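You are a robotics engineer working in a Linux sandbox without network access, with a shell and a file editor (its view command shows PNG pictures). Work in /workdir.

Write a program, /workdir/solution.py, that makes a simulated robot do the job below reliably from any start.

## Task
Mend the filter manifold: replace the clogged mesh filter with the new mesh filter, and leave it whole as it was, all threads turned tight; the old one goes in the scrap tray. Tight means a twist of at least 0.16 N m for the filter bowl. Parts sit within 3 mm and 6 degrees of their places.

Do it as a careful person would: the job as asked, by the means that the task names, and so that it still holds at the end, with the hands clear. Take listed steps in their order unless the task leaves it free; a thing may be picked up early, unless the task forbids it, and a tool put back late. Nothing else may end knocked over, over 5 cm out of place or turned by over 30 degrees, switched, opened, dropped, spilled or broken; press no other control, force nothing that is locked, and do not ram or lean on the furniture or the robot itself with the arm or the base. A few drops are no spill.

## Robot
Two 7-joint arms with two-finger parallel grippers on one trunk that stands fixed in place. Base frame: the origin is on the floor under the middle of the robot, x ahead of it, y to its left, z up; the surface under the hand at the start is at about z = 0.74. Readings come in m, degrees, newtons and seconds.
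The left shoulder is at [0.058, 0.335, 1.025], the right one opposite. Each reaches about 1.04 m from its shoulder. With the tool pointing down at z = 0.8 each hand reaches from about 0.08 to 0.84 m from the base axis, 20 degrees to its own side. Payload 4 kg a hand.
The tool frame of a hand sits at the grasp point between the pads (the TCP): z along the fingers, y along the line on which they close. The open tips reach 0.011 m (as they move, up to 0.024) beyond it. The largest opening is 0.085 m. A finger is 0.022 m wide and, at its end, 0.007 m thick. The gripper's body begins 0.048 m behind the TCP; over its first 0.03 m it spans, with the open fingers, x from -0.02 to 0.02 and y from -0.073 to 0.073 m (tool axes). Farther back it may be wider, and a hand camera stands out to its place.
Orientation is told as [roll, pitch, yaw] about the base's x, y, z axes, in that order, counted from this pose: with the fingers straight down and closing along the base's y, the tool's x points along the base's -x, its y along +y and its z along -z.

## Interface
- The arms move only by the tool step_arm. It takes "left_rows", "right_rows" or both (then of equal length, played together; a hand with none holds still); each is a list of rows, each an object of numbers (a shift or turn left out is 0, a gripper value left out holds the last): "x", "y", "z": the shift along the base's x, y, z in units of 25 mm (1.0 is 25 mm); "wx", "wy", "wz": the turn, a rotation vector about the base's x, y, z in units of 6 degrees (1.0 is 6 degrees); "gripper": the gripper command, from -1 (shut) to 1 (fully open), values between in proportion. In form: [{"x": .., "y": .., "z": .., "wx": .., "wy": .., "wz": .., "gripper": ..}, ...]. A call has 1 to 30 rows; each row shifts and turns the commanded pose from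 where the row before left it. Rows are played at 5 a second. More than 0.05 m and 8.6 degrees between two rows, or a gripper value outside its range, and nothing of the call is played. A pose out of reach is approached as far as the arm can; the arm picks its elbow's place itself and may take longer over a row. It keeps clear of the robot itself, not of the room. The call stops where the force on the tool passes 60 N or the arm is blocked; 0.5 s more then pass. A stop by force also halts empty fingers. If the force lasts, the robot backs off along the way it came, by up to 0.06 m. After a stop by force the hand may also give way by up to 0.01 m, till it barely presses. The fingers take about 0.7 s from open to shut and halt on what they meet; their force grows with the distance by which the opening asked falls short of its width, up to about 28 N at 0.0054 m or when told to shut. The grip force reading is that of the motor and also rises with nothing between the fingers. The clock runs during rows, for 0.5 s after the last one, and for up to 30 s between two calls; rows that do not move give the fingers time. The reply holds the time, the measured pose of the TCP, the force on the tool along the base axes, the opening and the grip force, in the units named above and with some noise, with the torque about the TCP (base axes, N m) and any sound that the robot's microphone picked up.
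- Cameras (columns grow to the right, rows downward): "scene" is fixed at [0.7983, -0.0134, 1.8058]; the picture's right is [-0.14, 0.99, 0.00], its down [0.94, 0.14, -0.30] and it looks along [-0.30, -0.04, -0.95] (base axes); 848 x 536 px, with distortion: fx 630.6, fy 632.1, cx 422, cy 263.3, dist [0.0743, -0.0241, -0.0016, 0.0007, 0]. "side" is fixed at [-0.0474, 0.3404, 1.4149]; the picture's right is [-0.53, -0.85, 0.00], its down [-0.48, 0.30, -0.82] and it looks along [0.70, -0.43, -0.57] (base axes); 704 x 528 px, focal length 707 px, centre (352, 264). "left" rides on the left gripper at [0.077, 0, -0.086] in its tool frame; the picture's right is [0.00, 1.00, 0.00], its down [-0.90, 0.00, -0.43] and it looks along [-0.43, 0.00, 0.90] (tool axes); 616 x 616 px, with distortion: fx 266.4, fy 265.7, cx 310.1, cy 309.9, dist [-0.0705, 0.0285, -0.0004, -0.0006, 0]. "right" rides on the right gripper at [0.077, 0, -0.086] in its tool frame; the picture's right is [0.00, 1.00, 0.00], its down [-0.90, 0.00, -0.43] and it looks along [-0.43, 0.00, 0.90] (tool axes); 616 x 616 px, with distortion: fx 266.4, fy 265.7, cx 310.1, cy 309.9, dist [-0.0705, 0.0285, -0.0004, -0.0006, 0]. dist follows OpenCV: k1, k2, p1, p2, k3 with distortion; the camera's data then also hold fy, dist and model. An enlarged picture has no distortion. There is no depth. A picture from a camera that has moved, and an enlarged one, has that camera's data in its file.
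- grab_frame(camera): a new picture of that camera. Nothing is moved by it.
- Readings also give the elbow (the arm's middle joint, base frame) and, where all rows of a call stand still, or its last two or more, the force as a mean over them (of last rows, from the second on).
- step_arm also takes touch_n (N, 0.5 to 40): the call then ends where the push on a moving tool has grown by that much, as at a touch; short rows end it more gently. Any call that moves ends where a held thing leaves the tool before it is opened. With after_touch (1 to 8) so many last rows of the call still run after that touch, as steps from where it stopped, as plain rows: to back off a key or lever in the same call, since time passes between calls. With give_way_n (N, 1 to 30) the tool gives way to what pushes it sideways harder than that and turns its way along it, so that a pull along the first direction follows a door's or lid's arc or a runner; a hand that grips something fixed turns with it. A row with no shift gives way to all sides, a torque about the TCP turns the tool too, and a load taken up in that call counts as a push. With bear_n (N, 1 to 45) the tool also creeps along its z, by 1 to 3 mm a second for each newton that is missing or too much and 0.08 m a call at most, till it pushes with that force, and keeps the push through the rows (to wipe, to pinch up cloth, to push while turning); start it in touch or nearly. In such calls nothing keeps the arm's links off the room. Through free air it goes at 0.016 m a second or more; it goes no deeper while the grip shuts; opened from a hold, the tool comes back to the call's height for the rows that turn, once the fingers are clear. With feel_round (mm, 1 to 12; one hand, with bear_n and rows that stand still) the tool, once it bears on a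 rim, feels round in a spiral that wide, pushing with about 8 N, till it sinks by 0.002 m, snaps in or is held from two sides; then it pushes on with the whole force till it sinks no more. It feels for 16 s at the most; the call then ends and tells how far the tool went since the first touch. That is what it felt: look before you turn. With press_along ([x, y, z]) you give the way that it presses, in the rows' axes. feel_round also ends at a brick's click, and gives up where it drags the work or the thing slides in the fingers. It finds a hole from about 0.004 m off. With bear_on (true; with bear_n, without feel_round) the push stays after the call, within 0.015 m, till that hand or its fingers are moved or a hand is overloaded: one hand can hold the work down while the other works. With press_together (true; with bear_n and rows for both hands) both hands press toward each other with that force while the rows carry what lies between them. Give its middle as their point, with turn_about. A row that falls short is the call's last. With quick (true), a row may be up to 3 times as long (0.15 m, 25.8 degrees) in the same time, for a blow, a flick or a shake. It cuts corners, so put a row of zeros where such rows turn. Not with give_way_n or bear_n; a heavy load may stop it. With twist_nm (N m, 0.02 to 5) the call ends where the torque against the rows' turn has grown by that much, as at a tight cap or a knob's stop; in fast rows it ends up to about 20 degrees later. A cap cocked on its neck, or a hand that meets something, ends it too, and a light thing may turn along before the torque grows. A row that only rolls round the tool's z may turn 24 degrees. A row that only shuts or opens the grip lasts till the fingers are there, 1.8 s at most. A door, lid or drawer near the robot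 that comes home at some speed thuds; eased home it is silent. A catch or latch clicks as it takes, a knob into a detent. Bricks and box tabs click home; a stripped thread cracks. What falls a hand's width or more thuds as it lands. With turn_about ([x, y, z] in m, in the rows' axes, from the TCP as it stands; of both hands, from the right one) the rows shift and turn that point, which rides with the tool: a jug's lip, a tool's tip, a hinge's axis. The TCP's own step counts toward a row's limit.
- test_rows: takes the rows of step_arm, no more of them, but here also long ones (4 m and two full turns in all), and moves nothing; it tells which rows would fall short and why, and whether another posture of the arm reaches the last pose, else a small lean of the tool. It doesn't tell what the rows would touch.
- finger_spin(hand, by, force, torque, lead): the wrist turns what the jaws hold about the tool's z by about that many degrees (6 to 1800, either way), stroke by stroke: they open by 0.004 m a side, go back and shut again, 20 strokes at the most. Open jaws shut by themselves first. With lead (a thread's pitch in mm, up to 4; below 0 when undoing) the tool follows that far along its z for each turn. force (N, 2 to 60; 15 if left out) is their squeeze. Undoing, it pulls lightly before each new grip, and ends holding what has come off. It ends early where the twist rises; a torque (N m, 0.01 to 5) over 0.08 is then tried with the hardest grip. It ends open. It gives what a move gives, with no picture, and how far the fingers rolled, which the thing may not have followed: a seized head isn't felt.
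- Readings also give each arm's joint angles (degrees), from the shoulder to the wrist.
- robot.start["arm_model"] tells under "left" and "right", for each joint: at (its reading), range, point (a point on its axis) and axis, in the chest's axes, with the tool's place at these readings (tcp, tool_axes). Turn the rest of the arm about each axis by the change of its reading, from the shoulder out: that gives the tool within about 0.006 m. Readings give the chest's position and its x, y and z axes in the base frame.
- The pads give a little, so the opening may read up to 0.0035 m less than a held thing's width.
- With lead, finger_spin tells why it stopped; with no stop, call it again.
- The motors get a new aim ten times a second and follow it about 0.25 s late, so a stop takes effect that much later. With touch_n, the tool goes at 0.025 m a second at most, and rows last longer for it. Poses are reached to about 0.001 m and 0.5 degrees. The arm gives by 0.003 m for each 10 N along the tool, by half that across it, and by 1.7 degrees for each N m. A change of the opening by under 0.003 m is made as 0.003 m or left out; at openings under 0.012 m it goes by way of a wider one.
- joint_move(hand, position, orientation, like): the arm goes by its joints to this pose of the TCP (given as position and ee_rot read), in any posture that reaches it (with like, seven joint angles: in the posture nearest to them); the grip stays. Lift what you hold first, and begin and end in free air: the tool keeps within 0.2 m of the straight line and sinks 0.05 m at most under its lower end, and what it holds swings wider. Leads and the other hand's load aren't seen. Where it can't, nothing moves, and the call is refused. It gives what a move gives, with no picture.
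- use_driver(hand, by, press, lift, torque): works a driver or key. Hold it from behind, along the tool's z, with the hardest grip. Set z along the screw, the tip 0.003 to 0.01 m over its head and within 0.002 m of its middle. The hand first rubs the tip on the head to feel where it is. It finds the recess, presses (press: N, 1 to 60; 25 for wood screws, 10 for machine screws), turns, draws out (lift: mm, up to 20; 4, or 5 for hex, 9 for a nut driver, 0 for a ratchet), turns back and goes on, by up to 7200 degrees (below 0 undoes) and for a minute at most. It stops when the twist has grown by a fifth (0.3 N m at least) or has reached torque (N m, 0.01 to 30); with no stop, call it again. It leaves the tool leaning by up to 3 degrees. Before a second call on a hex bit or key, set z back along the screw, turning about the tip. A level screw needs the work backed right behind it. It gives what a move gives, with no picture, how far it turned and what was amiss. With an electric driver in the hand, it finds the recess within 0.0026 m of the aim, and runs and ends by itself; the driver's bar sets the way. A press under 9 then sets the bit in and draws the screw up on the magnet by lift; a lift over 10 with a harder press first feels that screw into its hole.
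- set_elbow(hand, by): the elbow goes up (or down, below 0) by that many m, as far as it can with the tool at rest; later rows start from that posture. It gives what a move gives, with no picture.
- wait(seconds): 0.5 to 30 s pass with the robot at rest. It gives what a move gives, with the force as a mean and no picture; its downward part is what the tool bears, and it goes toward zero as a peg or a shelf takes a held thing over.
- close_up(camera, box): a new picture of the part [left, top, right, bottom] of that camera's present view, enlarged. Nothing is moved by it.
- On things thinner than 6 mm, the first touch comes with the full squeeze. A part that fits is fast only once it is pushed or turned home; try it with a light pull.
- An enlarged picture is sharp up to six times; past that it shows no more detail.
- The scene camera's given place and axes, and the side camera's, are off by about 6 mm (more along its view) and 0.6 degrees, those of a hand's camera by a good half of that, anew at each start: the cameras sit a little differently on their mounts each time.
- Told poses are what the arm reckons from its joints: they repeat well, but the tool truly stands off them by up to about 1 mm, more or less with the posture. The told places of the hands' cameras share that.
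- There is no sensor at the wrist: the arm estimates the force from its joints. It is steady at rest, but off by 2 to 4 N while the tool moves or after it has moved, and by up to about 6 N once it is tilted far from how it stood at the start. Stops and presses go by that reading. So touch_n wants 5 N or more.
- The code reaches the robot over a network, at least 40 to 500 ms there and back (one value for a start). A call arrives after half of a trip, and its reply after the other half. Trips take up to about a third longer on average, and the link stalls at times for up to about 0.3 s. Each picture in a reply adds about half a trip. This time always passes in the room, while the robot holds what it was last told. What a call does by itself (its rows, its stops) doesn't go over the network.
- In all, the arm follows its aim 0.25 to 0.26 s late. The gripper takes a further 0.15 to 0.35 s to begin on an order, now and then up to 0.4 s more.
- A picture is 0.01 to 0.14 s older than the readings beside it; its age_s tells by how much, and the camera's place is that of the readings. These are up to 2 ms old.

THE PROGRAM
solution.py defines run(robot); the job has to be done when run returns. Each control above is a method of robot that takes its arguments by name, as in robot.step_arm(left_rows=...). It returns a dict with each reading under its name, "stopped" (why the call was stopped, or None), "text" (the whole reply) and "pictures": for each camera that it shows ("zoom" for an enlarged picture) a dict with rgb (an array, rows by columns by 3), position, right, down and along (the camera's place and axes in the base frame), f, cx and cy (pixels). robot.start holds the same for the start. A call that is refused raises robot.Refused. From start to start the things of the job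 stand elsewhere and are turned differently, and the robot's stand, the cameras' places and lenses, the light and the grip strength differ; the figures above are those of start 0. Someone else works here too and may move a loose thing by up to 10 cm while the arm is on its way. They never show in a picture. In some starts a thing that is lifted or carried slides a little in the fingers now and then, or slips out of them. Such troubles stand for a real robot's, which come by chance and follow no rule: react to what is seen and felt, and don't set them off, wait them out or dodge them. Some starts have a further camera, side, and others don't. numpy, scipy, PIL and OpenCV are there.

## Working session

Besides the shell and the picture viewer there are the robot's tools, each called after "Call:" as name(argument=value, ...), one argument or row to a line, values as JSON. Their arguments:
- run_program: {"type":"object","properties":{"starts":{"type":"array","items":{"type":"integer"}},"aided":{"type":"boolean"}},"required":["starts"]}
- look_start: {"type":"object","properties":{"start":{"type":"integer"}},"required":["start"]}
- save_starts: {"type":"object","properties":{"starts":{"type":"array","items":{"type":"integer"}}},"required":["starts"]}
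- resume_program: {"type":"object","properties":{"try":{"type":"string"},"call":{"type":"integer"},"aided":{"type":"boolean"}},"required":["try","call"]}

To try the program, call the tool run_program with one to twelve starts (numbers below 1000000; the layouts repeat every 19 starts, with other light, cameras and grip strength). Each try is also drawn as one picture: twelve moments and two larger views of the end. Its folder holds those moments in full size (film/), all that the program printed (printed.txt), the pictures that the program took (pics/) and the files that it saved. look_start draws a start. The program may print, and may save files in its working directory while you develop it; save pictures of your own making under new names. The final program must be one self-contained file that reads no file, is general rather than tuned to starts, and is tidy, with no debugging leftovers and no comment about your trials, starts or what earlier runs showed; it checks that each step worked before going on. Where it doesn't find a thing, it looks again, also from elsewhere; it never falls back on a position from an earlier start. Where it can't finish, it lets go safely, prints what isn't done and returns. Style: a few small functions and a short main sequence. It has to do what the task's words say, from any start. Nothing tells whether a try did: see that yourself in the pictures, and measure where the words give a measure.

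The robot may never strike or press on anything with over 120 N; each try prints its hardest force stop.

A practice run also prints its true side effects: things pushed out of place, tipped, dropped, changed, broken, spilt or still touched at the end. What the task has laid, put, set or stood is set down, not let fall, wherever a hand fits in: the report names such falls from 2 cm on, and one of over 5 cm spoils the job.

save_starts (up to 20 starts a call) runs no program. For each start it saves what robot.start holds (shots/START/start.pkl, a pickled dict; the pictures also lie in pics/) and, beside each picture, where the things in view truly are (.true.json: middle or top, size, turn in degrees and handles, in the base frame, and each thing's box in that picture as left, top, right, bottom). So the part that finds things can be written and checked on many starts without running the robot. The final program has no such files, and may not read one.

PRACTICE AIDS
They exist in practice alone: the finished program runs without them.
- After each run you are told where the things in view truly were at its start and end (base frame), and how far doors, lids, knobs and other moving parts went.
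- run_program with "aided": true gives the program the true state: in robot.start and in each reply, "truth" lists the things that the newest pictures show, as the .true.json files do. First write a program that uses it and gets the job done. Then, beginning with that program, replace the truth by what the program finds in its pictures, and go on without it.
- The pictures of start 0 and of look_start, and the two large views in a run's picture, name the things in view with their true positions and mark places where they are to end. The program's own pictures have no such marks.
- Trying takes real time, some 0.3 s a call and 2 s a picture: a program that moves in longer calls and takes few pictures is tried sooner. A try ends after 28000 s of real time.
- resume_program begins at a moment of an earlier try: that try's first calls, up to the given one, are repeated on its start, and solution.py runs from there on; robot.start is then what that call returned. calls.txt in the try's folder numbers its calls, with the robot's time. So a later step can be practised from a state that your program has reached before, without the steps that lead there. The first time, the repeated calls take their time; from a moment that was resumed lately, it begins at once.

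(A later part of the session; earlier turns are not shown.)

```bash
cd /workdir && sed -n 420,1100p src/main.py
```

```text
    """Pixels of the light specks on the bench."""
    ground = cv2.medianBlur((ramp(view.rgb, 0, 2) * 255).astype(np.uint8), 31) / 127.5 + 0.01
    gain = (view.rgb / ground).min(2)
    clear = cv2.erode((is_green(ground) & (blur(gain, 1) > 0.8)).astype(np.uint8), np.ones((15, 15)))
    _, _, stats, middles = cv2.connectedComponentsWithStats((blur(gain, 0.8) > 1.13).astype(np.uint8))
    found = [m for m, area in zip(middles, stats[:, 4]) if 6 < area < 300 and clear[int(m[1]), int(m[0])]]
    return np.reshape(found, (-1, 2))


def mount_error(views):
    """The error of the camera's mount that makes all views agree about the specks on the bench."""
    marks = [specks(view) for view in views]

    def on_bench(error):
        return [view.mounted(error).on_level(pixels, BENCH)[:, :2] for view, pixels in zip(views, marks)]

    def misfit(error):
        points = on_bench(error)
        return np.concatenate([(points[i][a] - points[j][b]).ravel() for i, j, a, b in pairs] + [0.04 * error])

    error = np.zeros(6)
    for reach in (0.025, 0.012, 0.005, 0.002):
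        points, pairs = on_bench(error), []
        for i, j in combinations(range(len(views)), 2):
            distances, nearest = cKDTree(points[j]).query(points[i])
            pairs.append((i, j, distances < reach, nearest[distances < reach]))
        error = least_squares(misfit, error, loss='cauchy', f_scale=reach / 5, x_scale=0.003).x
    return error


def see_tray(view):
    """Middle, yaw and half sizes of the red tray, if the view shows the whole of it."""
    red, green, blue_ = cv2.split(blur(view.rgb, 1))
    mask = ((red > 1.5 * green) & (blue_ > 0.62 * green) & (view.free > 0)).astype(np.uint8)
    patches, _ = cv2.findContours(cv2.morphologyEx(mask, cv2.MORPH_CLOSE, disc(7)), cv2.RETR_EXTERNAL,
                                  cv2.CHAIN_APPROX_SIMPLE)
    for patch in filter(lambda patch: cv2.contourArea(patch) > 1000, patches):
        foot, rim = (cv2.convexHull(np.float32(1000 * view.on_level(patch, z)[..., :2])) for z in (BENCH, TRAY_RIM))
        area, shared = cv2.intersectConvexConvex(foot, rim)
        if area > 10000:
            middle, sizes, yaw = cv2.minAreaRect(shared)
            if 115 < min(sizes) and 132 < max(sizes) < 170:
                return np.r_[middle, 0] / 1000, yaw, np.array(sizes) / 2000
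    return None


def see_leaflet(view):
    """The leaflet that stands behind the work, as a flight of steps; none if there is no such sheet."""
    rgb = blur(view.rgb, 1)
    paper = (ramp(rgb.min(2) / (rgb.max(2) + 0.01), 0.82, 0.9) * ramp(rgb.min(2), 0.6, 0.9) - 0.35) * view.free
    back, side = grid(np.arange(-0.0275, 0.05, 0.005), np.arange(-0.26, 0.27, 0.02)).T
    signs = np.where((back > 0) & (np.abs(side) < 0.21), 1, -1)
    best = np.array([0.82, 0, 0])
    for scale in (1, 0.2, 0.04):
        tries = best + scale * grid(np.linspace(-0.2, 0.2, 21), np.linspace(-0.4, 0.4, 15), np.linspace(-30, 30, 13))
        points = (tries[:, :2] @ [1, 1j])[:, None] + np.exp(1j * np.radians(tries[:, 2:])) * (back + 1j * side)
        scores = view.sample(paper, np.dstack(np.broadcast_arrays(points.real, points.imag, BENCH + 2 * back.clip(0))))
        best = tries[(scores @ signs).argmax()]
    if (scores @ signs).max() < 0.2 * len(signs):
        return []
    return [slab(best * [1, 1, 0], best[2], (depth, 0.2), (-0.22, 0.22), BENCH + 2 * depth + 0.004)
            for depth in np.arange(0, 0.135, 0.004)]


def see_manifold(views, axis):
    """The manifold's body as boxes, turned to the brass fittings at its two ends."""
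    offsets = grid(*[np.arange(-0.08, 0.08, 0.002)] * 2, [0])
    offsets = offsets[np.abs(length(offsets) - 0.067) < 0.012]
    red, green, blue_ = np.mean([v.sample(v.rgb, (axis + offsets + 0.768 * UP)[None])[0] for v in views], 0).T
    brass = ramp((red - blue_) * (red > green), 0.1, 0.3)
    yaw = wrapped(np.degrees(np.angle(brass @ (offsets @ [1, 1j, 0]) ** 2)) + 180) / 2
    boxes = [((-0.052, 0.052), (-0.079, 0.079), 0.749), ((-0.03, 0.03), (-0.049, 0.049), BLOCK_TOP),
             ((-0.044, 0), (0.01, 0.042), 0.785), ((-0.01, 0.01), (-0.076, 0.076), 0.778),
             ((-0.02, 0.02), (-0.02, 0.02), 0.797), ((-0.003, 0.003), (-0.003, 0.003), 0.878)]
    return [slab(axis, yaw, *box) for box in boxes]


def see_bare(views, spots):
    """Those of the spots that have bare bench all round them in one of the views."""
    around = spots[:, None] + grid(*[np.linspace(-0.04, 0.04, 9)] * 2, [0])
    shares = [view.sample(is_green(blur(view.rgb, 2)) * view.free, around).mean(1) for view in views]
    return spots[np.max(shares, 0) > 0.93]


# ---------------------------------------------------------------- a hand and its camera

class Hand:
    def __init__(self, robot, side):
        self.robot, self.side, self.reply = robot, side, robot.start
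        self.sign = 1 if side == 'left' else -1
        self.shoulder = np.array([0.058, 0.335 * self.sign, 1.025])
        self.home = np.array([0.36, 0.48 * self.sign, 1.12, 50 * self.sign, 0])
        self.lens = robot.start['pictures'][side]
        self.mount, self.balance, self.first_views = np.zeros(6), 1, []

    @property
    def gap(self):
        return self.reply[f'{self.side}_finger_gap']

    @property
    def position(self):
        return np.array(self.reply[f'{self.side}_position'])

    @property
    def axes(self):
        return Rotation.from_euler('xyz', self.reply[f'{self.side}_ee_rot'], degrees=True).as_matrix() * [-1, 1, -1]

    @property
    def pose(self):
        return np.r_[self.position, wrapped(bearing(self.axes[:, 1]) - 90), bearing(-self.axes[2, ::-2])]

    def holds(self, part):
        return abs(self.gap - part.width) < 0.003

    def yaw_at(self, point, turn):
        """The yaw that is turned this far outward from the arm's line to a point."""
        return bearing(point - self.shoulder) + self.sign * turn

    def strain(self, poses):
        """How hard poses are on the arm's reach and wrist, with the elbow up; 1 is the limit."""
        axes = tool_axes(poses)
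        line = poses[..., :3] - 0.3095 * axes[..., 2] - self.shoulder
        reach, sideways = length(line), unit(np.cross(UP, line))
        cosine = np.clip((reach ** 2 + 0.3143 ** 2 - 0.4208 ** 2) / (2 * reach * 0.3143), -1, 1)[..., None]
        forearm = cosine * unit(line) - np.sqrt(1 - cosine ** 2) * np.cross(unit(line), sideways)
        hinge = np.cross(forearm, axes[..., 2])
        return np.maximum.reduce([1 + 2 * (reach - 0.72), 1 + 2 * (0.33 - reach), angle(hinge, sideways) / 120,
                                  np.abs(angle(forearm, axes[..., 2]) - 70) / 42, angle(hinge, -axes[..., 1]) / 158])

    def step(self, rows, **options):
        """Play rows; tell whether they all ran."""
        for first in range(0, len(rows), 30):
            self.reply = self.robot.step_arm(**{f'{self.side}_rows': rows[first:first + 30]}, **options)
            if self.reply['stopped']:
                return False
        return True

    def follow(self, poses, pace=0.03, **options):
        """Go through the poses; tell whether nothing stopped the hand."""
        path = np.vstack([self.pose, poses])
        path[:, 3] = np.unwrap(path[:, 3], period=360)
        path = resampled(path, pace, 7.5)
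        axes = Rotation.from_matrix([self.axes, *tool_axes(path[1:])])
        turns = (axes[1:] * axes[:-1].inv()).as_rotvec(degrees=True)
        steps = np.c_[np.diff(path[:, :3], axis=0) / 0.025, turns / 6]
        return self.step([dict(zip(('x', 'y', 'z', 'wx', 'wy', 'wz'), row)) for row in steps.tolist()], **options)

    def at_height(self, z):
        return np.r_[self.position[:2], z, self.pose[3:]]

    def lower(self, pose, beyond=0):
        """Go down to a pose, or a little beyond, till something is met; tell how far above it the hand ends."""
        while True:
            before = self.position[2]
            free = self.follow([pose - beyond * np.eye(5)[2]], 0.005, touch_n=7)
            if free or min(self.position[2] - pose[2], before - self.position[2]) < 0.003:
                return self.position[2] - pose[2]

    def feel_in(self):
        """Feel round, pressing lightly downward, till what is held sinks into its seat."""
        self.step([{'z': 0}] * 3, bear_n=10, feel_round=6, press_along=[0, 0, -1])

    def roll(self, degrees):
        rows = int(abs(degrees) / 23.5) + 1
        return self.step([{'wz': degrees / rows / 6}] * rows)

    def jaws(self, gap):
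        self.step([{'gripper': 2 * gap / FULL_GAP - 1}])

    def go_home(self):
        self.jaws(FULL_GAP)
        self.reply = self.robot.joint_move(hand=self.side, position=self.home[:3].tolist(),
                                           orientation=[0, 0, float(self.home[3])], like=[-43, 4, -17, 89, 1, 87, 156])

    def camera(self):
        mount = np.array([[0, -0.903, -0.43], [1, 0, 0], [0, -0.43, 0.903]])
        return View(self.position + self.axes @ [0.077, 0, -0.086], self.axes @ mount,
                    self.lens['f'], np.array([self.lens['cx'], self.lens['cy']]))

    def faces(self, point):
        camera = self.camera()
        return (np.abs(camera.project(point) - [310, 200]) < [220, 120]).all() and length(point - camera.origin) < 0.5

    def view(self, point=None, radius=None):
        """A picture taken at rest: of all that the camera sees, or enlarged round a point."""
        self.reply = self.robot.wait(seconds=0.5)
        size = len(self.lens['rgb'])
        middle, half = np.full(2, size / 2), size / 2
        if point is not None:
            half = np.clip(radius / self.camera().pixel_size(point), size / 12, half)
            middle = np.clip(self.camera().project(point), half, size - half)
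        box = np.round(np.r_[middle - half, middle + half]).astype(int).tolist()
        picture = self.robot.close_up(camera=self.side, box=box)['pictures']['zoom']
        view = View(np.array(picture['position']), np.column_stack([picture[k] for k in ('right', 'down', 'along')]),
                    picture['f'], np.array([picture['cx'], picture['cy']]),
                    (picture['rgb'] * self.balance).astype(np.float32),
                    np.ones(picture['rgb'].shape[:2], np.float32)).mounted(self.mount)
        for box in gripper_boxes(self.gap)[:8]:
            fill(view.free, view.project(self.position + grid(*box + [-0.0012, 0.0012]) @ self.axes.T), 0)
        return view

    def calibrate(self):
        """Look at the bench from all round, to learn the camera's colour cast and how it sits."""
        station = np.array([0.48, 0.15 * self.sign, 1.0])
        self.follow([[0.5, 0.05 * self.sign, 1.08, 0, 38]], 0.045)
        views = [self.view()]
        self.follow([np.r_[station, self.yaw_at(station, 45), 0]])
        for turn in (90, 90, 90, -270):
            views.append(self.view())
            self.roll(self.sign * turn)
        bench = np.median([view.rgb[:len(view.rgb) // 2] for view in views], axis=(0, 1, 2))
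        self.balance = np.float32([0.85, 1, 0.8] / bench)
        views = [replace(view, rgb=view.rgb * self.balance) for view in views]
        self.mount = mount_error(views)
        self.first_views = [view.mounted(self.mount) for view in views]

    def route(self, start, end, body, heights):
        """A path that climbs once, just enough to clear the map, and that the arm can follow; or None."""
        short = wrapped(end[3] - start[3])
        for share, turn in product((None, 0.5, 0, 1), (short, short - np.copysign(360, short))):
            stops = [start, np.r_[end[:3], start[3] + turn, end[4]]]
            if share is not None:
                stops.insert(1, np.array([0.5, 0.15 * self.sign, 0.95, start[3] + share * turn, 0]))
            path = resampled(stops, 0.012, 4)
            z = np.maximum(path[:, 2], lowest(path, body, heights) + HEADROOM)
            z = np.maximum.reduce([z, np.r_[z[1:], 0], np.r_[0, z[:-1]]])
            path[:, 2] = np.minimum(np.maximum.accumulate(z), np.maximum.accumulate(z[::-1])[::-1])
            if self.strain(path).max() < max(1.02, self.strain(path[0]) + 0.02):
                return np.vstack([path, np.r_[end[:3], path[-1, 3:]]])
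        return None


# ---------------------------------------------------------------- grasps

class Hold(NamedTuple):
    """A part in the jaws, with its place in the tool frame."""
    part: Part
    place: Place

    def poses(self, spots, yaws, lean):
        """Poses that rest the part on the spots, its axis leaning so far from upright toward the yaw."""
        tilt = wrapped(bearing(-self.place.axis[::-2]) - lean)
        poses = np.array([np.r_[spot, yaw, tilt] for spot, yaw in product(spots, yaws)])
        poses[:, :3] += (self.part.radius if lean else self.part.half) * UP - tool_axes(poses) @ self.place.centre
        return poses


def hold_at(part, place, position, axes):
    return Hold(part, Place((place.centre - position) @ axes, place.axis @ axes))


def grasps(part, place, tilt):
    """Poses that pinch the part at this tilt, with the finger tips short of what it rests or will rest on."""
    yaws = range(0, 360, 15) if place.stands else bearing(place.axis) + np.array([0, 180])
    for yaw in yaws:
        axes = tool_axes(np.array([0, 0, 0, yaw, tilt]))
        tip = part.hold * place.axis + 0.015 * axes[:, 2]
        for up in (place.axis, UP):
            tip += up * max(0, 0.003 - part.extent(place.axis, up) - tip @ up + 0.011 * abs(axes[:, 0] @ up))
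        yield np.r_[place.centre + tip - tip_reach(part.width) * axes[:, 2], yaw, tilt]


class Goal(NamedTuple):
    name: str
    spots: Callable  # points on which a part may be set down there, the best first
    has: Callable  # whether a part is there


class Plan(NamedTuple):
    grasp: np.ndarray
    opening: float
    spot: np.ndarray
    yaw: float
    lean: float


# ---------------------------------------------------------------- the job

class Job:
    def __init__(self, robot):
        self.hands = [Hand(robot, 'right'), Hand(robot, 'left')]
        self.hand = self.hands[0]
        self.fixtures = np.full(MAP_SHAPE, BENCH, np.float32)
        self.places = {}
        self.axis = self.tray = self.bare = self.tight_height = self.held = None
        self.aside = Goal('set aside', self.bench_spots, self.is_aside)
        self.scrap = Goal('in the scrap tray', self.tray_spots, self.is_in_tray)
        self.manifold = Goal('on the manifold', self.seat_spots, self.is_seated)

    # where things are and where they go

    def heights(self, margin=0, without=()):
        heights = self.fixtures.copy()
        for part, place in self.places.items():
            if part not in without:
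                build_up(heights, part.outline(place))
        if self.tray:
            middle, yaw, (x, y) = self.tray
            for turn, out, side in ((0, x, y), (90, y, x), (180, x, y), (270, y, x)):
                build_up(heights, slab(middle, yaw + turn, (out - 0.005, out), (-side, side), TRAY_RIM))
        return cv2.dilate(heights, disc(2 * margin / MAP_CELL))
< truncated lines 302-392 >
...int, 0.025 + 1.3 * part.half), point)

    def inspect(self, part, guess, heights):
        """Look at a place from all sides; note where the part is, if it is there."""
        sights = [self.sight(part, guess.centre) for turn in (45, 135, 225, 315)
                  if self.face(guess.centre, 0.13, turn, 20 if part is SPRING else 0)]
        if not sights:
            return False
        place = recognise(sights, [guess, *(other for sight in sights for other in sight.guesses(heights))])
        if belief(sights, place) < 0.55:
            return False
        self.places[part] = place if part is BOWL or place.axis[2] > 0 else Place(place.centre, -place.axis)
        return True

    def candidates(self, part, near, heights):
        """Places that look like the part, from pictures that cover the bench outward from a point."""
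        cells = grid(np.arange(0.2, 1, 0.05), np.arange(-0.8, 0.81, 0.05), [BENCH])
        cells = cells[np.argsort(length((cells - near)[:, :2]))]
        cells = cells[look_up(heights, cells) < BLOCK_TOP + 0.02]
        for hand, spread, turn in product(self.hands, (0.3, 2), (45, 180)):
            self.use(hand)
            unseen, placed = cells[length((cells - near)[:, :2]) < spread], False
            while len(unseen):
                point, unseen = unseen[0], unseen[1:]
                placed = placed and hand.faces(point) or self.face(point, 0.27, turn)
                if placed:
                    sight = Sight(part, hand.view(point, 0.09 + 3.5 * part.half), point)
                    places = [fit_resting([sight], place) for place in sight.guesses(heights) if sight.match(place) > 0.3]
                    yield from sorted((p for p in places if belief([sight], p) > 0.4), key=lambda p: -belief([sight], p))
                    around = np.vstack([unseen, point])[:, None] + grid(*[(-0.02 - part.half, 0, 0.02 + part.half)] * 2, [0])
                    unseen = unseen[sight.view.sample(sight.view.free, around).min(1)[:-1] < 0.5]

    def find(self, part, near, *guesses, floor=BENCH):
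        """Find a part at one of the guessed places, or else anywhere on the bench."""
        self.places.pop(part, None)
        heights, tried = np.maximum(self.heights(), floor), []
        for place in chain(guesses, self.candidates(part, near, heights)):
            if all(length(place.centre - centre) > 0.02 for centre in tried):
                if self.inspect(part, place, heights):
                    return
                tried.append(place.centre)
        raise Unfinished(f'the {part.name} is nowhere in reach')

    def find_again(self, part, near):
        """Find a part on the manifold, where it was last seen, or else round a point."""
        seat = self.seat(part)
        last = self.places.pop(part, seat)
        sights = [self.sight(part, seat.centre) for turn in (45, 135) if self.face(seat.centre, 0.13, turn)]
        if belief(sights, seat) > part.sure:
            self.places[part] = seat
        else:
            self.find(part, near, *([] if length(last.centre - seat.centre) < 0.01 else [last]))

    def glance(self, part):
        """Check from where the hand is that a part is at its place, and correct that place."""
        sights, seated = [self.sight(part, self.places[part].centre)], self.is_seated(part)
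        if not seated:
            self.places[part] = fit_resting(sights, self.places[part])
        if belief(sights, self.places[part], 0.5) < (part.sure if seated else 0.45):
            raise Mishap(f'the {part.name} is not at its place')

    def find_tray(self):
        near = self.tray[0] if self.tray else self.axis
        for distance, turn in product((0.2, 0.32), (45, 180, 315)):
            tray = self.face(near + BENCH * UP, distance, turn) and see_tray(self.hand.view())
            if tray:
                self.tray = tray
                return
        raise Unfinished('the scrap tray is not in sight')

    def survey(self):
        for hand in reversed(self.hands):
            hand.go_home()
        self.use(self.hand)
        views = self.hand.first_views
        for corners in [slab(np.zeros(3), 0, (-0.1, 0.17), (-0.6, 0.6), 0.9), *see_leaflet(views[0])]:
            build_up(self.fixtures, corners)
        self.find(BOWL, views[0].on_level(views[0].middle - [0, 190], BENCH), floor=BLOCK_TOP)
        self.axis, self.tight_height = self.places[BOWL].centre * [1, 1, 0], self.places[BOWL].centre[2]
        for corners in see_manifold(views, self.axis):
            build_up(self.fixtures, corners)
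        self.places.update({part: self.seat(part) for part in (BOWL, SPRING, OLD)})
        self.bare = see_bare(views, self.axis + grid(*[np.arange(-0.3, 0.31, 0.03)] * 2, [BENCH]))
        self.tray = next(filter(None, map(see_tray, views)), None)
        if not self.tray:
            self.find_tray()
        self.find(NEW, self.axis)

    # moving the parts

    def usable(self, hand, poses, body, part, held):
        """For each pose, a cost that grows with strain and nearness to things; endless if it cannot be taken."""
        costs = np.maximum(hand.strain(poses), hand.strain(self.above(poses, held)))
        costs[costs > 1] = np.inf
        for margin, cost in ((0.003, np.inf), (0.012, 0.5)):
            costs[lowest(poses, body, self.heights(margin, [part])) > poses[:, 2] - 0.001] += cost
        return costs

    def best_rest(self, hand, held, spots, lean, start):
        """Spot and yaw at which a held part is best set down, coming from a pose; None if there is none."""
        yaws = np.arange(0, 360, 15)
        poses = held.poses(spots, yaws, lean)
        if abs(poses[0, 4]) > 95:
            return None
        body = gripper_points(held.part.width, held.part.width + 0.012)
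        costs = self.usable(hand, poses, body, held.part, held)
        costs += np.abs(wrapped(poses[:, 3] - start[3])) / 180 + np.repeat(np.arange(len(spots)), len(yaws)) / 10
        for i in np.argsort(costs)[:6]:
            if costs[i] < np.inf and hand.route(start, self.above(poses[i], held), *self.clearance(held)) is not None:
                return spots[i // len(yaws)], yaws[i % len(yaws)]
        return None

    def plan(self, hand, part, spots, lean, most_tilt):
        """The grasp with the least tilt, at both ends, from which the part can be set on one of the spots."""
        place, options = self.places[part], []
        axes = [place.axis] if part is BOWL or place.stands else [place.axis, -place.axis]
        for axis, tilt in product(axes, range(-70, 51, 10)):
            for grasp in grasps(part, Place(place.centre, axis), tilt):
                held = hold_at(part, Place(place.centre, axis), grasp[:3], tool_axes(grasp))
                tilts = np.array([tilt, held.poses(spots[:1], [0], lean)[0, 4]])
                if abs(tilts[1]) <= most_tilt:
                    options.append((np.maximum(tilts, -1.3 * tilts) @ [0.02, 0.05], grasp, held))
        for play in (0.012, 0.005) if options else ():
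            opening, poses = part.width + 2 * play, np.array([grasp for _, grasp, _ in options])
            costs = self.usable(hand, poses, gripper_points(part.width, opening), part, None)
            costs += np.abs(wrapped(poses[:, 3] - hand.pose[3])) / 180 + [cost for cost, _, _ in options]
            hopeless = []
            for i in np.argsort(costs)[:np.isfinite(costs).sum()]:
                cost, grasp, held = options[i]
                if hopeless.count(round(cost, 2)) < 2:
                    rest = self.best_rest(hand, held, spots, lean, self.above(grasp, held))
                    if rest:
                        self.places[part] = Place(place.centre, tool_axes(grasp) @ held.place.axis)
                        return Plan(grasp, opening, *rest, lean)
                    hopeless.append(round(cost, 2))
        return None

    def choose(self, part, goal):
        """A hand and a plan that take the part to its goal, or to where it is better placed for that."""
        there, bench = goal.spots(part), self.bench_spots(part)
        ways = [(there, 0, 32), (there, 0, 95), (bench, 0, 95), (bench, 90, 60), (bench, -90, 60)]
        if not (self.places[part].stands and self.places[part].axis[2] > 0):
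            ways.insert(1, (bench, 0, 62))
        for way, hand in product(ways, sorted(self.hands, key=lambda hand: hand is not self.hands[0])):
            plan = len(way[0]) and self.plan(hand, part, *way)
            if plan:
                return hand, plan
        raise Unfinished(f'no hand can take the {part.name} as it lies')

    def pick(self, part, plan):
        hand, planned = self.hand, self.places[part]
        self.travel(self.above(plan.grasp, None))
        self.glance(part)
        seen = self.places[part]
        if length(seen.centre - planned.centre) > 0.006 or angle(seen.axis, planned.axis) > 8:
            raise Mishap(f'the {part.name} has moved')
        turn = 0 if seen.stands else wrapped(bearing(seen.axis) - bearing(planned.axis))
        grasp = plan.grasp + np.r_[seen.centre - planned.centre, turn, 0]
        hand.jaws(plan.opening)
        if not hand.follow([self.above(grasp, None)]) or hand.lower(grasp) > 0.004:
            raise Mishap(f'something is in the way of the {part.name}')
        hand.jaws(0)
        if not hand.holds(part):
            raise Mishap(f'the jaws missed the {part.name}')
        centre, axis = hold_at(part, self.places.pop(part), hand.position, hand.axes).place
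        self.held = Hold(part, Place(centre * [1, 0, 1], unit(axis * [1, 0, 1])))

    def check_grip(self):
        """See how the held part sits in the jaws, which it may have slid or swung in."""
        (part, (centre, axis)), hand = self.held, self.hand
        place = Place(hand.position + hand.axes @ centre, hand.axes @ axis)
        sight, pivot = self.sight(part, place.centre), hand.axes[:, 1]
        self.check_hold()
        if part is BOWL:  # the shadows on the manifold are as dark as the bowl
            fill(sight.view.free, sight.view.project(self.axis + grid((-0.06, 0.06), (-0.09, 0.09), (BENCH, BLOCK_TOP))), 0)
        slid = fit([sight], place, [0.008 * place.axis])
        swung = fit([sight], slid, [0.008 * place.axis, 0.003 * np.cross(pivot, place.axis)], [4 * pivot])
        place = swung if sight.match(swung, 0.3) > sight.match(slid, 0.3) + 0.045 else slid
        if sight.match(place, 0.3) > 0.5:
            self.held = hold_at(part, place, hand.position, hand.axes)

    def set_down(self, spot, yaw, lean):
        hand, part = self.hand, self.held.part
        self.travel(self.above(self.held.poses([spot], [yaw], lean)[0], self.held))
        self.check_grip()
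        pose = self.held.poses([spot], [yaw], lean)[0]
        self.travel(self.above(pose, self.held))
        if hand.lower(pose, beyond=0.015) > 0.003 and length((spot - self.axis)[:2]) < 0.001:
            self.check_hold()
            hand.feel_in()
        self.check_hold()
        if not -0.012 < hand.position[2] - pose[2] < 0.006:
            raise Mishap(f'the {part.name} did not come to rest where it should')
        axis = heading(yaw) * np.sign(lean) if lean else UP
        self.places[part], self.held = Place(spot + part.extent(axis) * UP, axis), None
        hand.jaws(part.width + 0.016)
        self.rise()
        hand.jaws(FULL_GAP)
        self.glance(part)

    def let_go(self):
        """Set down whatever the hand still holds, and lift the open hand clear."""
        hand = self.hand
        if self.held and hand.holds(self.held.part):
            try:
                self.rise()
                rest = self.best_rest(hand, self.held, self.bench_spots(self.held.part), 0, hand.pose)
                if rest:
                    self.set_down(*rest, 0)
            except Mishap:
                pass
        if self.held and hand.holds(self.held.part):
            hand.lower(hand.at_height(BENCH + 0.02))
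        self.held = None
        hand.jaws(min(FULL_GAP, hand.gap + 0.016))
        hand.follow([self.above(hand.pose, None)], 0.02)
        hand.jaws(FULL_GAP)

    def recover(self, part):
        """After a mishap, learn anew where the part is, and the spring that the bowl may have hit."""
        near = self.hand.position
        self.let_go()
        self.find_again(part, near)
        if part is BOWL and not self.is_seated(BOWL) and self.is_seated(SPRING):
            self.find_again(SPRING, self.axis)

    def bring(self, parts, goal):
        """Move the parts to the goal in their order, till they are all there."""
        for _ in range(10 + len(parts)):
            part = next((part for part in parts if not goal.has(part)), None)
            if part is None:
                return
            try:
                hand, plan = self.choose(part, goal)
                self.use(hand)
                self.pick(part, plan)
                self.set_down(plan.spot, plan.yaw, plan.lean)
            except Mishap as mishap:
                print(f'Trying again: {mishap}.')
                self.recover(part)
        raise Unfinished(f'the {part.name} is not {goal.name}')

    def discard(self):
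        for _ in range(4):
            self.find_tray()
            if self.is_in_tray(OLD):
                return
            self.bring([OLD], self.scrap)
        raise Unfinished('the clogged mesh filter is not in the scrap tray')

    # the thread

    def straddle_bowl(self, turn, height):
        self.use(self.hands[0])
        centre = self.axis + height * UP
        pose = np.r_[centre + (BOWL.hold - 0.001) * UP, self.hand.yaw_at(centre, turn), 0]
        self.travel(self.above(pose, None))
        self.hand.jaws(BOWL.width + 0.02)
        if self.hand.lower(pose) > 0.004:
            raise Unfinished('the jaws do not go round the filter bowl')
        return pose

    def stroke(self, pose, degrees, push=0):
        """Grip the bowl at this pose, press it down a little and turn it."""
        self.hand.follow([pose])
        self.hand.jaws(0)
        if not self.hand.holds(BOWL):
            raise Unfinished('the jaws do not hold the filter bowl')
        if push:
            self.hand.step([{'z': -push / 0.025}])
        self.hand.roll(degrees)

    def wind_back(self, degrees):
        self.hand.jaws(BOWL.width + 0.02)
        self.hand.roll(-degrees)

    def unscrew(self):
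        """Turn the bowl till a light pull lifts it, and leave it resting on the neck."""
        hand, pose = self.hands[0], self.straddle_bowl(330, self.tight_height)
        for count in range(1, 10):
            self.stroke(pose, STROKE)
            if count >= 5:
                resting = hand.pose
                free = hand.follow([hand.at_height(resting[2] + 0.012)], 0.003, touch_n=12)
                hand.follow([resting], 0.004)
                if free:
                    self.let_go()
                    return
            self.wind_back(STROKE)
            pose[2] += PITCH * STROKE / 360 * (count < 5)
```

```bash
cd /workdir && sed -n 718,815p src/main.py; echo -------; sed -n 1098,1150p src/main.py
```

```text
            for turn, out, side in ((0, x, y), (90, y, x), (180, x, y), (270, y, x)):
                build_up(heights, slab(middle, yaw + turn, (out - 0.005, out), (-side, side), TRAY_RIM))
        return cv2.dilate(heights, disc(2 * margin / MAP_CELL))

    def seat(self, part):
        return Place(self.axis + part.seat * UP, UP)

    def seat_spots(self, part):
        return [self.axis + (part.seat - part.half) * UP]

    def tray_spots(self, part):
        middle, yaw, _ = self.tray
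        offsets = sorted(grid(*[(0, -0.025, 0.025)] * 2), key=length)
        return middle + TRAY_FLOOR * UP + np.array(offsets) @ [heading(yaw), heading(yaw + 90)]

    def bench_spots(self, part):
        spots = self.bare[look_up(self.heights(0.08, [part]), self.bare) < BENCH + 0.001]
        handy = self.axis + 0.16 * heading(bearing(self.hand.shoulder - self.axis))
        return spots[np.argsort(length((spots - handy)[:, :2]))[:12]]

    def is_seated(self, part):
        centre, axis = self.places[part]
        return length(centre - self.seat(part).centre) < 0.01 and axis[2] > 0.97

    def is_aside(self, part):
        return length(self.places[part].centre[:2] - self.axis[:2]) > 0.04

    def is_in_tray(self, part):
        middle, yaw, halves = self.tray
        offset = (self.places[part].centre - middle) @ np.transpose([heading(yaw), heading(yaw + 90)])
        return (np.abs(offset) < halves - 0.01).all() and self.places[part].centre[2] < 0.79

    # getting about

    def clearance(self, held):
        """The points that travel with the hand and the map that they must stay over."""
        if held:
            body = np.vstack([gripper_points(held.part.width), held.part.outline(held.place)])
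            return body, self.heights(MARGIN, [held.part])
        return gripper_points(FULL_GAP, 0.045), np.maximum(self.heights(MARGIN), BENCH + 2 * BOWL.half)

    def above(self, poses, held):
        """The poses, lifted to where the hand can travel."""
        lifted = poses.copy()
        lifted[..., 2] = np.maximum(poses[..., 2], lowest(poses, *self.clearance(held)) + HEADROOM)
        return lifted

    def check_hold(self):
        if self.held and not self.hand.holds(self.held.part):
            raise Mishap(f'the {self.held.part.name} slipped out')

    def rise(self):
        clear = self.above(self.hand.pose, self.held)
        free = clear[2] < self.hand.position[2] + 0.002 or self.hand.follow([clear], 0.012 if self.held else 0.025)
        self.check_hold()
        if not free:
            raise Mishap('the hand could not rise')

    def travel(self, pose):
        self.rise()
        path = self.hand.route(self.hand.pose, pose, *self.clearance(self.held))
        if path is None:
            raise Mishap('the arm has no way to get there')
        free = self.hand.follow(path, 0.03 if self.held else 0.04)
        if free and length(self.hand.position - pose[:3]) > 0.001:
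            free = self.hand.follow([pose])
        self.check_hold()
        if not free or length(self.hand.position - pose[:3]) > 0.005:
            raise Mishap('the hand did not get there')

    def use(self, hand):
        if hand is not self.hand:
            self.travel(self.hand.home)
            self.hand = hand
        if not hand.first_views:
            hand.calibrate()

    def face(self, point, distance, turn, tilt=0):
        """Go where the camera faces a point, about at this turn and tilt of the hand; tell whether it could."""
        changes = grid(range(-30, 31, 15), range(-60, 51, 10))
        poses = np.c_[np.zeros((len(changes), 3)), changes + [self.hand.yaw_at(point, turn), 0]]
        poses[:, :3] = point - distance * tool_axes(poses)[..., 2]
        lifted = self.above(poses, None)
        costs = np.abs(changes - [0, tilt]) @ [1 / 30, 1 / 15] + (lifted - poses)[:, 2] / 0.04
        costs[(self.hand.strain(lifted) > 1) | (lifted[:, 2] > poses[:, 2] + 0.1)] = np.inf
        if costs.min() == np.inf:
            return False
        self.travel(lifted[costs.argmin()])
        return True

    # finding the parts

    def sight(self, part, point):
        return Sight(part, self.hand.view(point, 0.025 + 1.3 * part.half), point)

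    def inspect(self, part, guess, heights):
        """Look at a place from all sides; note where the part is, if it is there."""
        sights = [self.sight(part, guess.centre) for turn in (45, 135, 225, 315)
-------
                    return
            self.wind_back(STROKE)
            pose[2] += PITCH * STROKE / 360 * (count < 5)
        raise Unfinished('the filter bowl does not come off')

    def tighten(self):
        """Screw the bowl on till it takes the full twist; tell whether it then stands as low as it did."""
        hand, pose = self.hands[0], self.straddle_bowl(30, BOWL.seat)
        for _ in range(4):
            self.stroke(pose, -STROKE, push=0.0025)
            self.wind_back(-STROKE)
            pose[2] -= PITCH * STROKE / 360
        hand.roll(-60)
        for _ in range(6):
            hand.reply = hand.robot.finger_spin(hand=hand.side, by=360, force=30, torque=TWIST, lead=1000 * PITCH)
            if hand.reply['stopped'] and abs(hand.reply['fingers rolled']) < 6:
                break
        else:
            self.let_go()
            return False
        self.let_go()
        self.find(BOWL, self.axis, Place(self.axis + self.tight_height * UP, UP))
        return abs(self.places[BOWL].centre[2] - self.tight_height) < 0.0025

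    def reassemble(self):
        for _ in range(3):
            self.bring([NEW, SPRING, BOWL], self.manifold)
            if self.tighten():
                return
            self.unscrew()
            self.bring([BOWL], self.aside)
            self.find_again(SPRING, self.axis)
        raise Unfinished('the filter bowl is not tight')

    def withdraw(self):
        self.let_go()
        self.hand.follow([self.hand.at_height(self.hand.position[2] + 0.03)])


def run(robot):
    job = Job(robot)
    try:
        job.survey()
        job.unscrew()
        job.bring([BOWL, SPRING], job.aside)
        job.discard()
        job.reassemble()
        print('Done: the new filter is in, the bowl is tight and the old filter is in the scrap tray.')
    except (Unfinished, Mishap, robot.Refused) as reason:
        print(f'Not done: {reason}.')
    job.withdraw()
```

```bash
cd /workdir && cat dev/hooks.py dev/inject.py dev/t1.py dev/t3.py dev/ed.py dev/lg.sh dev/sh.py dev/mock.py; nproc; ls runs | tail -8
```

```text
# ======== dev hooks
import time as _time, pickle as _pickle, traceback as _tb, functools as _ft
_log = open('log.txt', 'w'); _T0 = _time.time(); _S = dict(job=None, truth={}, shots=[], depth=0)
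def log(*a): print(*a, file=_log, flush=True)
def _f(x):
    if isinstance(x, Part): return x.name.split()[0] if 'mesh' in x.name else x.name.split()[1]
    if isinstance(x, Place): return 'P(%s|%s)' % (_f(x.centre), _f(np.round(x.axis, 2)))
    if isinstance(x, Hand): return x.side
    if isinstance(x, Goal): return x.name
    if isinstance(x, np.ndarray):
        return '[' + ' '.join(('%.4f' % v).rstrip('0').replace('0.', '.', 1) if abs(v) < 1 else '%.3f' % v if abs(v) < 2 else '%.0f' % v for v in x) + ']' if x.ndim == 1 else 'arr%s' % (x.shape,)
    if isinstance(x, (list, tuple)): return '(' + ','.join(map(_f, x[:6])) + ')'
    if isinstance(x, float): return '%.4g' % x
    return str(x)[:60]
def _tr(part):
    t = _S['truth'].get(part.name); return t and (np.array(t['centre']), t['tilt'], t['yaw'])
def _err(part, place):
    t = _tr(part)
    return 'err %s tilt %.0f/%s yaw %.0f/%s' % (np.round((place.centre - t[0]) * 1e3, 1), angle(place.axis, UP), t[1], bearing(place.axis), t[2]) if t else ''
def _wrap(cls, name, after=None):
    f = getattr(cls, name)
    @_ft.wraps(f)
    def g(self, *a, **k):
        job = _S['job']; c0 = _time.process_time(); _S['depth'] += 1; r = None
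        try:
            r = f(self, *a, **k); return r
        except Exception as e:
            r = 'EXC ' + str(e); raise
        finally:
            _S['depth'] -= 1
            try: x = after(self, r, *a) if after else ''
            except Exception as e: x = 'hookerr %r' % e
            log(' ' * _S['depth'] + '%.0f/%.0f' % (job.hand.reply['clock'], _time.time() - _T0), name, ' '.join(map(_f, a)), '->', _f(r), x, 'cpu %.1f' % (_time.process_time() - c0))
    setattr(cls, name, g)
def _state(h): return '%s gap %.4f F%s j%s' % (_f(h.pose), h.gap, h.reply[h.side + '_contact_force'], np.round(h.reply[h.side + '_joint angles']).astype(int).tolist())
class _Spy:
    def __init__(s, robot): s._r = robot
    def __getattr__(s, n):
        v = getattr(s._r, n)
        if not callable(v) or n == 'Refused': return v
        def g(**k):
            r = (n == 'step_arm' and '_inject' in globals() and _inject(s._r, k)) or v(**k)
            if n == 'close_up':
                _S['truth'] = {t['name']: t for t in r.get('truth', []) if 'centre' in t}; _S['box'] = k['box']
            if r.get('stopped') or n == 'finger_spin': log('      STOP', n, str(r['stopped'])[:150], r.get('fingers rolled', ''), r.get('strokes', ''), _f(np.array(r[_S['job'].hand.side + '_position'])), r[_S['job'].hand.side + '_contact_force'], r[_S['job'].hand.side + '_torque'][2])
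            return r
        return g
_view = Hand.view
def _view2(self, *a):
    v = _view(self, *a); j = _S['job']
    _S['shots'].append(dict(origin=v.origin, axes=v.axes, focal=v.focal, middle=v.middle, balance=self.balance, args=a, pose=self.pose, tool=self.axes, gap=self.gap, truth=_S['truth'], clock=self.reply['clock'],
        jpg=cv2.imencode('.jpg', np.clip(v.rgb / self.balance + .5, 0, 255).astype(np.uint8), [1, 97])[1], free=cv2.imencode('.png', v.free.astype(np.uint8))[1],
        held=j.held and (j.held.part.name, tuple(j.held.place)), caller=[f.name for f in _tb.extract_stack() if f.name not in ('g', '_view2', 'sight', '_sight2', '<listcomp>')][-1]))
    return v
Hand.view = _view2
_sight = Job.sight
def _sight2(self, part, point):
    s = _S['sight'] = _sight(self, part, point); _S['shots'][-1]['part'] = part.name; return s
Job.sight = _sight2
_rec = recognise
def recognise(sights, guesses):
    p = _rec(sights, guesses); log('      recognise #%d' % (len(_S['shots']) - 1), _f(p), 'belief %.2f' % belief(sights, p), [(round(float(s.match(p)), 2), round(float(s.marks(p)), 2)) for s in sights], _err(sights[0].part, p)); return p
_bel = belief
def belief(sights, place, *a):
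    b = _bel(sights, place, *a)
    if _tb.extract_stack()[-2].name == 'find_again': log('      seat belief #%d %.2f' % (len(_S['shots']) - 1, b), _err(sights[0].part, place))
    return b
def _inhand(j, r):
    h = j.hand; p = Place(h.position + h.axes @ j.held.place.centre, h.axes @ j.held.place.axis)
    return '#%d %s match %.2f %s' % (len(_S['shots']) - 1, _f(j.held.place), _S['sight'].match(p, .4), _err(j.held.part, p))
_wrap(Hand, 'go_home', lambda h, r: _state(h)); _wrap(Hand, 'calibrate', lambda h, r: '%s %s' % (np.round(h.mount[:3] * 1e3, 1), np.round(np.degrees(h.mount[3:]), 2)))
_wrap(Hand, 'lower', lambda h, r, *a: _state(h)); _wrap(Hand, 'feel_in', lambda h, r, *a: _state(h) + ' | ' + ' '.join(l for l in h.reply['text'].split('\n') if not l.startswith(('left', 'right', 'chest', 'clock', 'truth')))[:300])
_wrap(Job, 'travel', lambda j, r, *a: _state(j.hand))
_wrap(Job, 'glance', lambda j, r, p: '#%d match %.2f marks %.2f %s' % (len(_S['shots']) - 1, _S['sight'].match(j.places[p], .5), _S['sight'].marks(j.places[p]), _err(p, j.places[p])))
_wrap(Job, 'check_grip', _inhand); _wrap(Job, 'pick', lambda j, r, *a: 'gap %.4f' % j.hand.gap)
_wrap(Job, 'survey', lambda j, r: 'tray %s bare %d' % (_f(j.tray), len(j.bare)))
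_wrap(Job, 'tighten', lambda j, r: 'dz %.4f' % (j.places[BOWL].centre[2] - j.tight_height))
for _n in 'find find_again choose set_down let_go recover unscrew find_tray'.split(): _wrap(Job, _n)
_init = Job.__init__
def _init2(self, robot): _S['job'] = self; _init(self, robot)
Job.__init__ = _init2
_run = run
def run(robot):
    try: _run(_Spy(robot))
    except Exception: log(_tb.format_exc()); print('CRASH', _tb.format_exc()[-300:])
    j = _S['job']
    _pickle.dump(dict(shots=_S['shots'], fixtures=cv2.imencode('.png', np.round(j.fixtures * 1e4).astype(np.uint16))[1], axis=j.axis, tray=j.tray, bare=j.bare), open('shots.pkl', 'wb'))


# ======== practice-only troubles, to exercise the recovery
_I = dict(budget=None, drops=0, rng=None)
P_DROP, MAX_DROPS, P_OFF, P_MOVED = 0.42, 3, 0.3, 0.08
def _rng():
    if _I['rng'] is None: _I['rng'] = np.random.default_rng(int(abs(_S['job'].hands[0].robot.start['right_position'][0]) * 1e4) + SEED)
    return _I['rng']
_pick = Job.pick
def _pick2(self, part, plan):
    _pick(self, part, plan)
    _I['budget'] = int(_rng().integers(5, 17)) if _rng().random() < P_DROP and _I['drops'] < MAX_DROPS else None
Job.pick = _pick2
def _inject(robot, k):
    j = _S['job']; key = j.hand.side + '_rows'
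    if not j.held or _I['budget'] is None or len(k) > 1 or key not in k: return None
    rows = k[key]; n = _I['budget']
    if len(rows) <= n: _I['budget'] -= len(rows); return None
    _I['budget'] = None; _I['drops'] += 1
    r = robot.step_arm(**{key: rows[:n] + [dict(rows[n], gripper=2 * (j.held.part.width + 0.007) / FULL_GAP - 1)] + rows[n + 1:n + 3]})
    r = robot.step_arm(**{key: [{'gripper': -1}]}); r['stopped'] = 'INJECTED drop of ' + j.held.part.name
    t = [t for t in robot.grab_frame(camera='scene').get('truth', []) if t['name'] == j.held.part.name]
    log('DROP', j.held.part.name, t and (t[0]['centre'], t[0]['tilt'], t[0]['yaw']))
    return r
_cg = Job.check_grip
def _cg2(self):
    _cg(self)
    if length((self.hand.position - self.axis)[:2]) < 0.03 and _rng().random() < P_OFF:
        d = heading(_rng().uniform(0, 360)) * _rng().uniform(0.0035, 0.006); log('OFFSET', _f(d))
        self.held = Hold(self.held.part, Place(self.held.place.centre + d @ self.hand.axes, self.held.place.axis))
Job.check_grip = _cg2
_ch = Job.choose
def _ch2(self, part, goal):
    if not self.is_seated(part) and _rng().random() < P_MOVED:
        d = heading(_rng().uniform(130, 300)) * _rng().uniform(0.02, 0.1); log('MOVED', part.name, _f(d))
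        self.places[part] = Place(self.places[part].centre + d, self.places[part].axis)
    return _ch(self, part, goal)
Job.choose = _ch2
import sys,time,pickle; sys.path.insert(0,'src'); sys.path.insert(0,'dev')
from main import *
from mt import montage
W=pickle.load(open('dev/W.pkl','rb')); Z=pickle.load(open('dev/Z.pkl','rb'))
from vis import tool_axes as ta
ims=[];M={}
for k,(P,tab,truth,poses) in W.items():
    z=[z for z in Z if z['run']==k]
    if not z: continue
    z=z[0]; vs=[]
    for p,(pos,rot) in zip(P,poses):
        v=View(p['position'],np.column_stack([p['right'],p['down'],p['along']]),p['f'],np.array([p['cx'],p['cy']]),(p['rgb']/tab*[.85,1,.8]).astype(np.float32),np.ones((616,616),np.float32)).mounted(z['mount'])
        for box in gripper_boxes(.085)[:8]: fill(v.free,v.project(pos+grid(*box+[-.0012,.0012])@ta(rot).T),0)
        vs.append(v)
    b=np.array(z['b'])*[1,1,0]; H=np.full(MAP_SHAPE,BENCH,np.float32)
    L=see_leaflet(vs[0]); Mn=see_manifold(vs,b); tr=next(filter(None,map(see_tray,vs)),None)
    for c in L+Mn: build_up(H,c)
    bare=see_bare(vs,b+grid(*[np.arange(-0.3,0.31,0.03)]*2,[BENCH]))
    tt=[t for t in truth if t['name']=='scrap tray' and 'centre' in t]
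    print(k,'leaf',len(L),'man yaw %.0f'%(bearing(Mn[0][2]-Mn[0][0])),'tray',tr and (np.round((tr[0]-tt[0]['centre'])[:2]*1e3) if tt else tr[0],round(tr[1]),np.round(tr[2]*2e3)),len(bare))
    im=P[0]['rgb'].copy()
    for c in L[::11]+Mn: cv2.polylines(im,[np.round(vs[0].project(c[[0,1,3,2]])).astype(np.int32)],True,(255,0,0))
    for q in vs[0].project(bare): cv2.circle(im,np.round(q).astype(int),1,(0,0,255))
    ims.append(im[100:550,100:550]); M[k]=dict(H=H.astype(np.float16),axis=b,tray=tr,bare=bare)
montage(ims[:12],4,450)
pickle.dump(M,open('dev/M.pkl','wb'))
import sys; sys.path.insert(0,'dev')
from sh import *
ims=[]
for run in sys.argv[1:]:
    D=load(run)['shots']; s=D[0]; s['balance']=D[6]['balance']; v=view(s); L=see_leaflet(v); im=raw(s).copy()
    t=s['truth'].get('leaflet')
    if L:
        c=L[0]; m=c.mean(0); print(run,'mid',np.round(m,3),'yaw %.1f'%bearing(c[2]-c[0]),'width %.3f'%length(c[1]-c[0]),t and (t['centre'],t['yaw'],t['size']))
    for c in L[::11]: cv2.polylines(im,[np.round(v.project(c[[0,1,3,2]])).astype(np.int32)],True,(255,0,0))
    ims.append(im)
montage(ims[:12],4,450)
import re
class Ed:
    def __init__(s,p='/workdir/src/main.py'): s.p=p; s.t=open(p).read()
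    def rep(s,a,b):
        assert s.t.count(a)==1,(s.t.count(a),a); s.t=s.t.replace(a,b)
    def fn(s,name,new,indent=0):
        """replace def `name` (at this indent) by new text"""
        pad=' '*indent
        m=list(re.finditer(r'^%sdef %s\(.*?\n(?=\n+(?:%s[^ \n]|[^ \n])|\Z)'%(pad,name,pad),s.t,re.S|re.M)); assert len(m)==1,(name,len(m))
        a,b=m[0].span(); new=new.strip('\n')
        s.t=s.t[:a]+(new+'\n' if new else '')+(s.t[b:] if new else s.t[b:].lstrip('\n'))
    def save(s): compile(s.t,'m','exec'); open(s.p,'w').write(s.t)
#!/bin/bash
# usage: lg.sh pattern run...
p=$1; shift
for r in "$@"; do echo "== $r"; grep -E "$p" runs/$r/log.txt | sed -E 's/; the commanded pose[^[]*/ /; s/the force on the tool changed by as much as was asked/TOUCH/; s/ \(right hand\)//; s/ -> None//; s/, / /g; s/ cpu [0-9.]+//; s/step_arm stopped in row//; s/ +/ /g; s/ yaw -?[0-9]+\/-?[0-9.]+$//; s/^ ([0-9]+)\/[0-9]+/\1/' | cut -c1-${W:-200}; done
import sys,time,pickle,glob; sys.path.insert(0,'src'); sys.path.insert(0,'dev')
from main import *
import main
from mt import montage
PARTS={p.name:p for p in (NEW,OLD,SPRING,BOWL)}
def load(run): return pickle.load(open(f'runs/{run}/shots.pkl','rb'))
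def raw(s): return cv2.imdecode(s['jpg'],1)
def view(s): return View(s['origin'],s['axes'],s['focal'],s['middle'],(raw(s)*s['balance']).astype(np.float32),cv2.imdecode(s['free'],0).astype(np.float32))
def true(s,part):
    t=s['truth'].get(part.name)
    return t and (np.array(t['centre']),t['tilt'],t['yaw'])
def overlay(s,part,place,im=None,col=(255,0,0)):
    im=raw(s).copy() if im is None else im; v=view(s)
    d=draw(part,place,v,np.zeros(2),im.shape[:2])
    im[cv2.morphologyEx(d,cv2.MORPH_GRADIENT,np.ones((2,2)))>0.1]=col
    im[cv2.morphologyEx(v.free,cv2.MORPH_GRADIENT,np.ones((2,2)))>0.1]=(255,255,0)
    return im
if __name__=='__main__':
    ims=[];lab=[]
    for a in sys.argv[3:]:
        run,ids=a.split(':'); D=load(run)['shots']
        for i in map(int,ids.split(',')):
            s=D[i]; lab.append(f'{run} #{i} {s["caller"]}')
            if 'part' in s:
                p=PARTS[s['part']]; t=true(s,p)
                ims+=[overlay(s,p,Place(t[0],UP)) if t and t[1]<20 else raw(s),Sight(p,view(s),s['args'][0]).cue]; lab.append('')
            else: ims.append(raw(s))
    montage(ims,int(sys.argv[1]),int(sys.argv[2]),labels=lab)
import sys,time,pickle; sys.path.insert(0,'src')
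import main
from main import *
M=pickle.load(open('dev/M.pkl','rb'))
class Robot:
    class Refused(Exception): pass
    def __init__(s):
        s.p={'right':np.array([.36,-.48,1.12]),'left':np.array([.36,.48,1.12])}
        s.R={'right':Rotation.from_euler('z',-50,degrees=True),'left':Rotation.from_euler('z',50,degrees=True)}
        s.g={'right':.085,'left':.085}; s.t=0; s.width=0; s.start=s.reply(); s.start['pictures']={'left':None,'right':None}; s.trace=[]
    def reply(s):
        r={'stopped':None,'clock':s.t,'fingers rolled':0}
        for h in s.p: r.update({h+'_position':s.p[h].tolist(),h+'_ee_rot':s.R[h].as_euler('xyz',degrees=True).tolist(),h+'_finger_gap':s.g[h]})
        return r
    def step_arm(s,touch_n=None,**k):
        (h,rows),=k.items(); h=h[:-5]
        for r in rows:
            d=np.array([r.get(a,0) for a in 'xyz'])*.025; w=np.array([r.get('w'+a,0) for a in 'xyz'])*6
            assert length(d)<=.05 and (length(w)<=8.6 or length(w[:2])<1e-6),(d,w)
            s.p[h]=s.p[h]+d; s.R[h]=Rotation.from_rotvec(w,degrees=True)*s.R[h]; s.t+=.2
            if 'gripper' in r: s.g[h]=max((r['gripper']+1)/2*.085,s.width)
        s.t+=.7
        return s.reply()
import warnings; warnings.filterwarnings('ignore')
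class J(Job):
    verbose=False
    def __init__(s,m):
        s.robot=Robot(); super().__init__(s.robot); s.fixtures=m['H'].astype(np.float32); s.fixtures[s.fixtures<.7405]=BENCH
        build_up(s.fixtures,slab(np.zeros(3), 0, (-0.1, 0.17), (-0.6, 0.6), 0.9))
        s.axis,s.tray,s.bare=m['axis'],m['tray'],m['bare']; s.hops=[]
        for h in s.hands: h.first_views=[1]; h.reply=s.robot.start
    def glance(s,p): pass
    def check_grip(s): pass
    def find_tray(s): pass
    def pick(s,part,plan):
        s.robot.width=part.width; super().pick(part,plan)
        s.hops.append('%s%s t%.0f y%.0f>%.0f o%.0f'%(s.hand.side[0],part.name.split()[-1][:3],plan.grasp[4],wrapped(plan.grasp[3]),s.held.poses([plan.spot],[0],plan.lean)[0,4],(plan.opening-part.width)*500)+('L' if plan.lean else ''))
    def recover(s,part): raise
if __name__=='__main__':
    W=pickle.load(open('dev/W.pkl','rb'))
    for k,m in M.items():
        j=J(m); n=[t for t in W[k][2] if t['name']=='new mesh filter']
        if not n: continue
        j.places={p:j.seat(p) for p in (BOWL,SPRING,OLD)}; j.places[NEW]=Place(np.array(n[0]['centre']),UP); t=time.time()
        try:
            j.bring([BOWL,SPRING],j.aside); j.discard(); j.bring([NEW,SPRING,BOWL],j.manifold)
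        except (Mishap,Unfinished) as e: j.hops.append('FAIL '+str(e))
        print(k,np.round(j.axis[:2],2),'sim %.0f cpu %.0f'%(j.robot.t,time.time()-t),' | '.join(j.hops),flush=True)
2
008_start4
008_start7
008_start9
009_start0
010_start0
010_start11
010_start3
010_start6
```

```bash
cd /workdir && python dev/t3.py 010_start0 010_start3 010_start6 010_start11
```

```text
010_start0 mid [ 0.916 -0.141  0.744] yaw 13.8 width 0.440 None
010_start3 mid [1.054 0.049 0.744] yaw 35.8 width 0.440 None
010_start6 mid [1.128 0.084 0.744] yaw 15.6 width 0.440 None
010_start11 mid [ 0.846 -0.114  0.744] yaw 0.2 width 0.440 None
```

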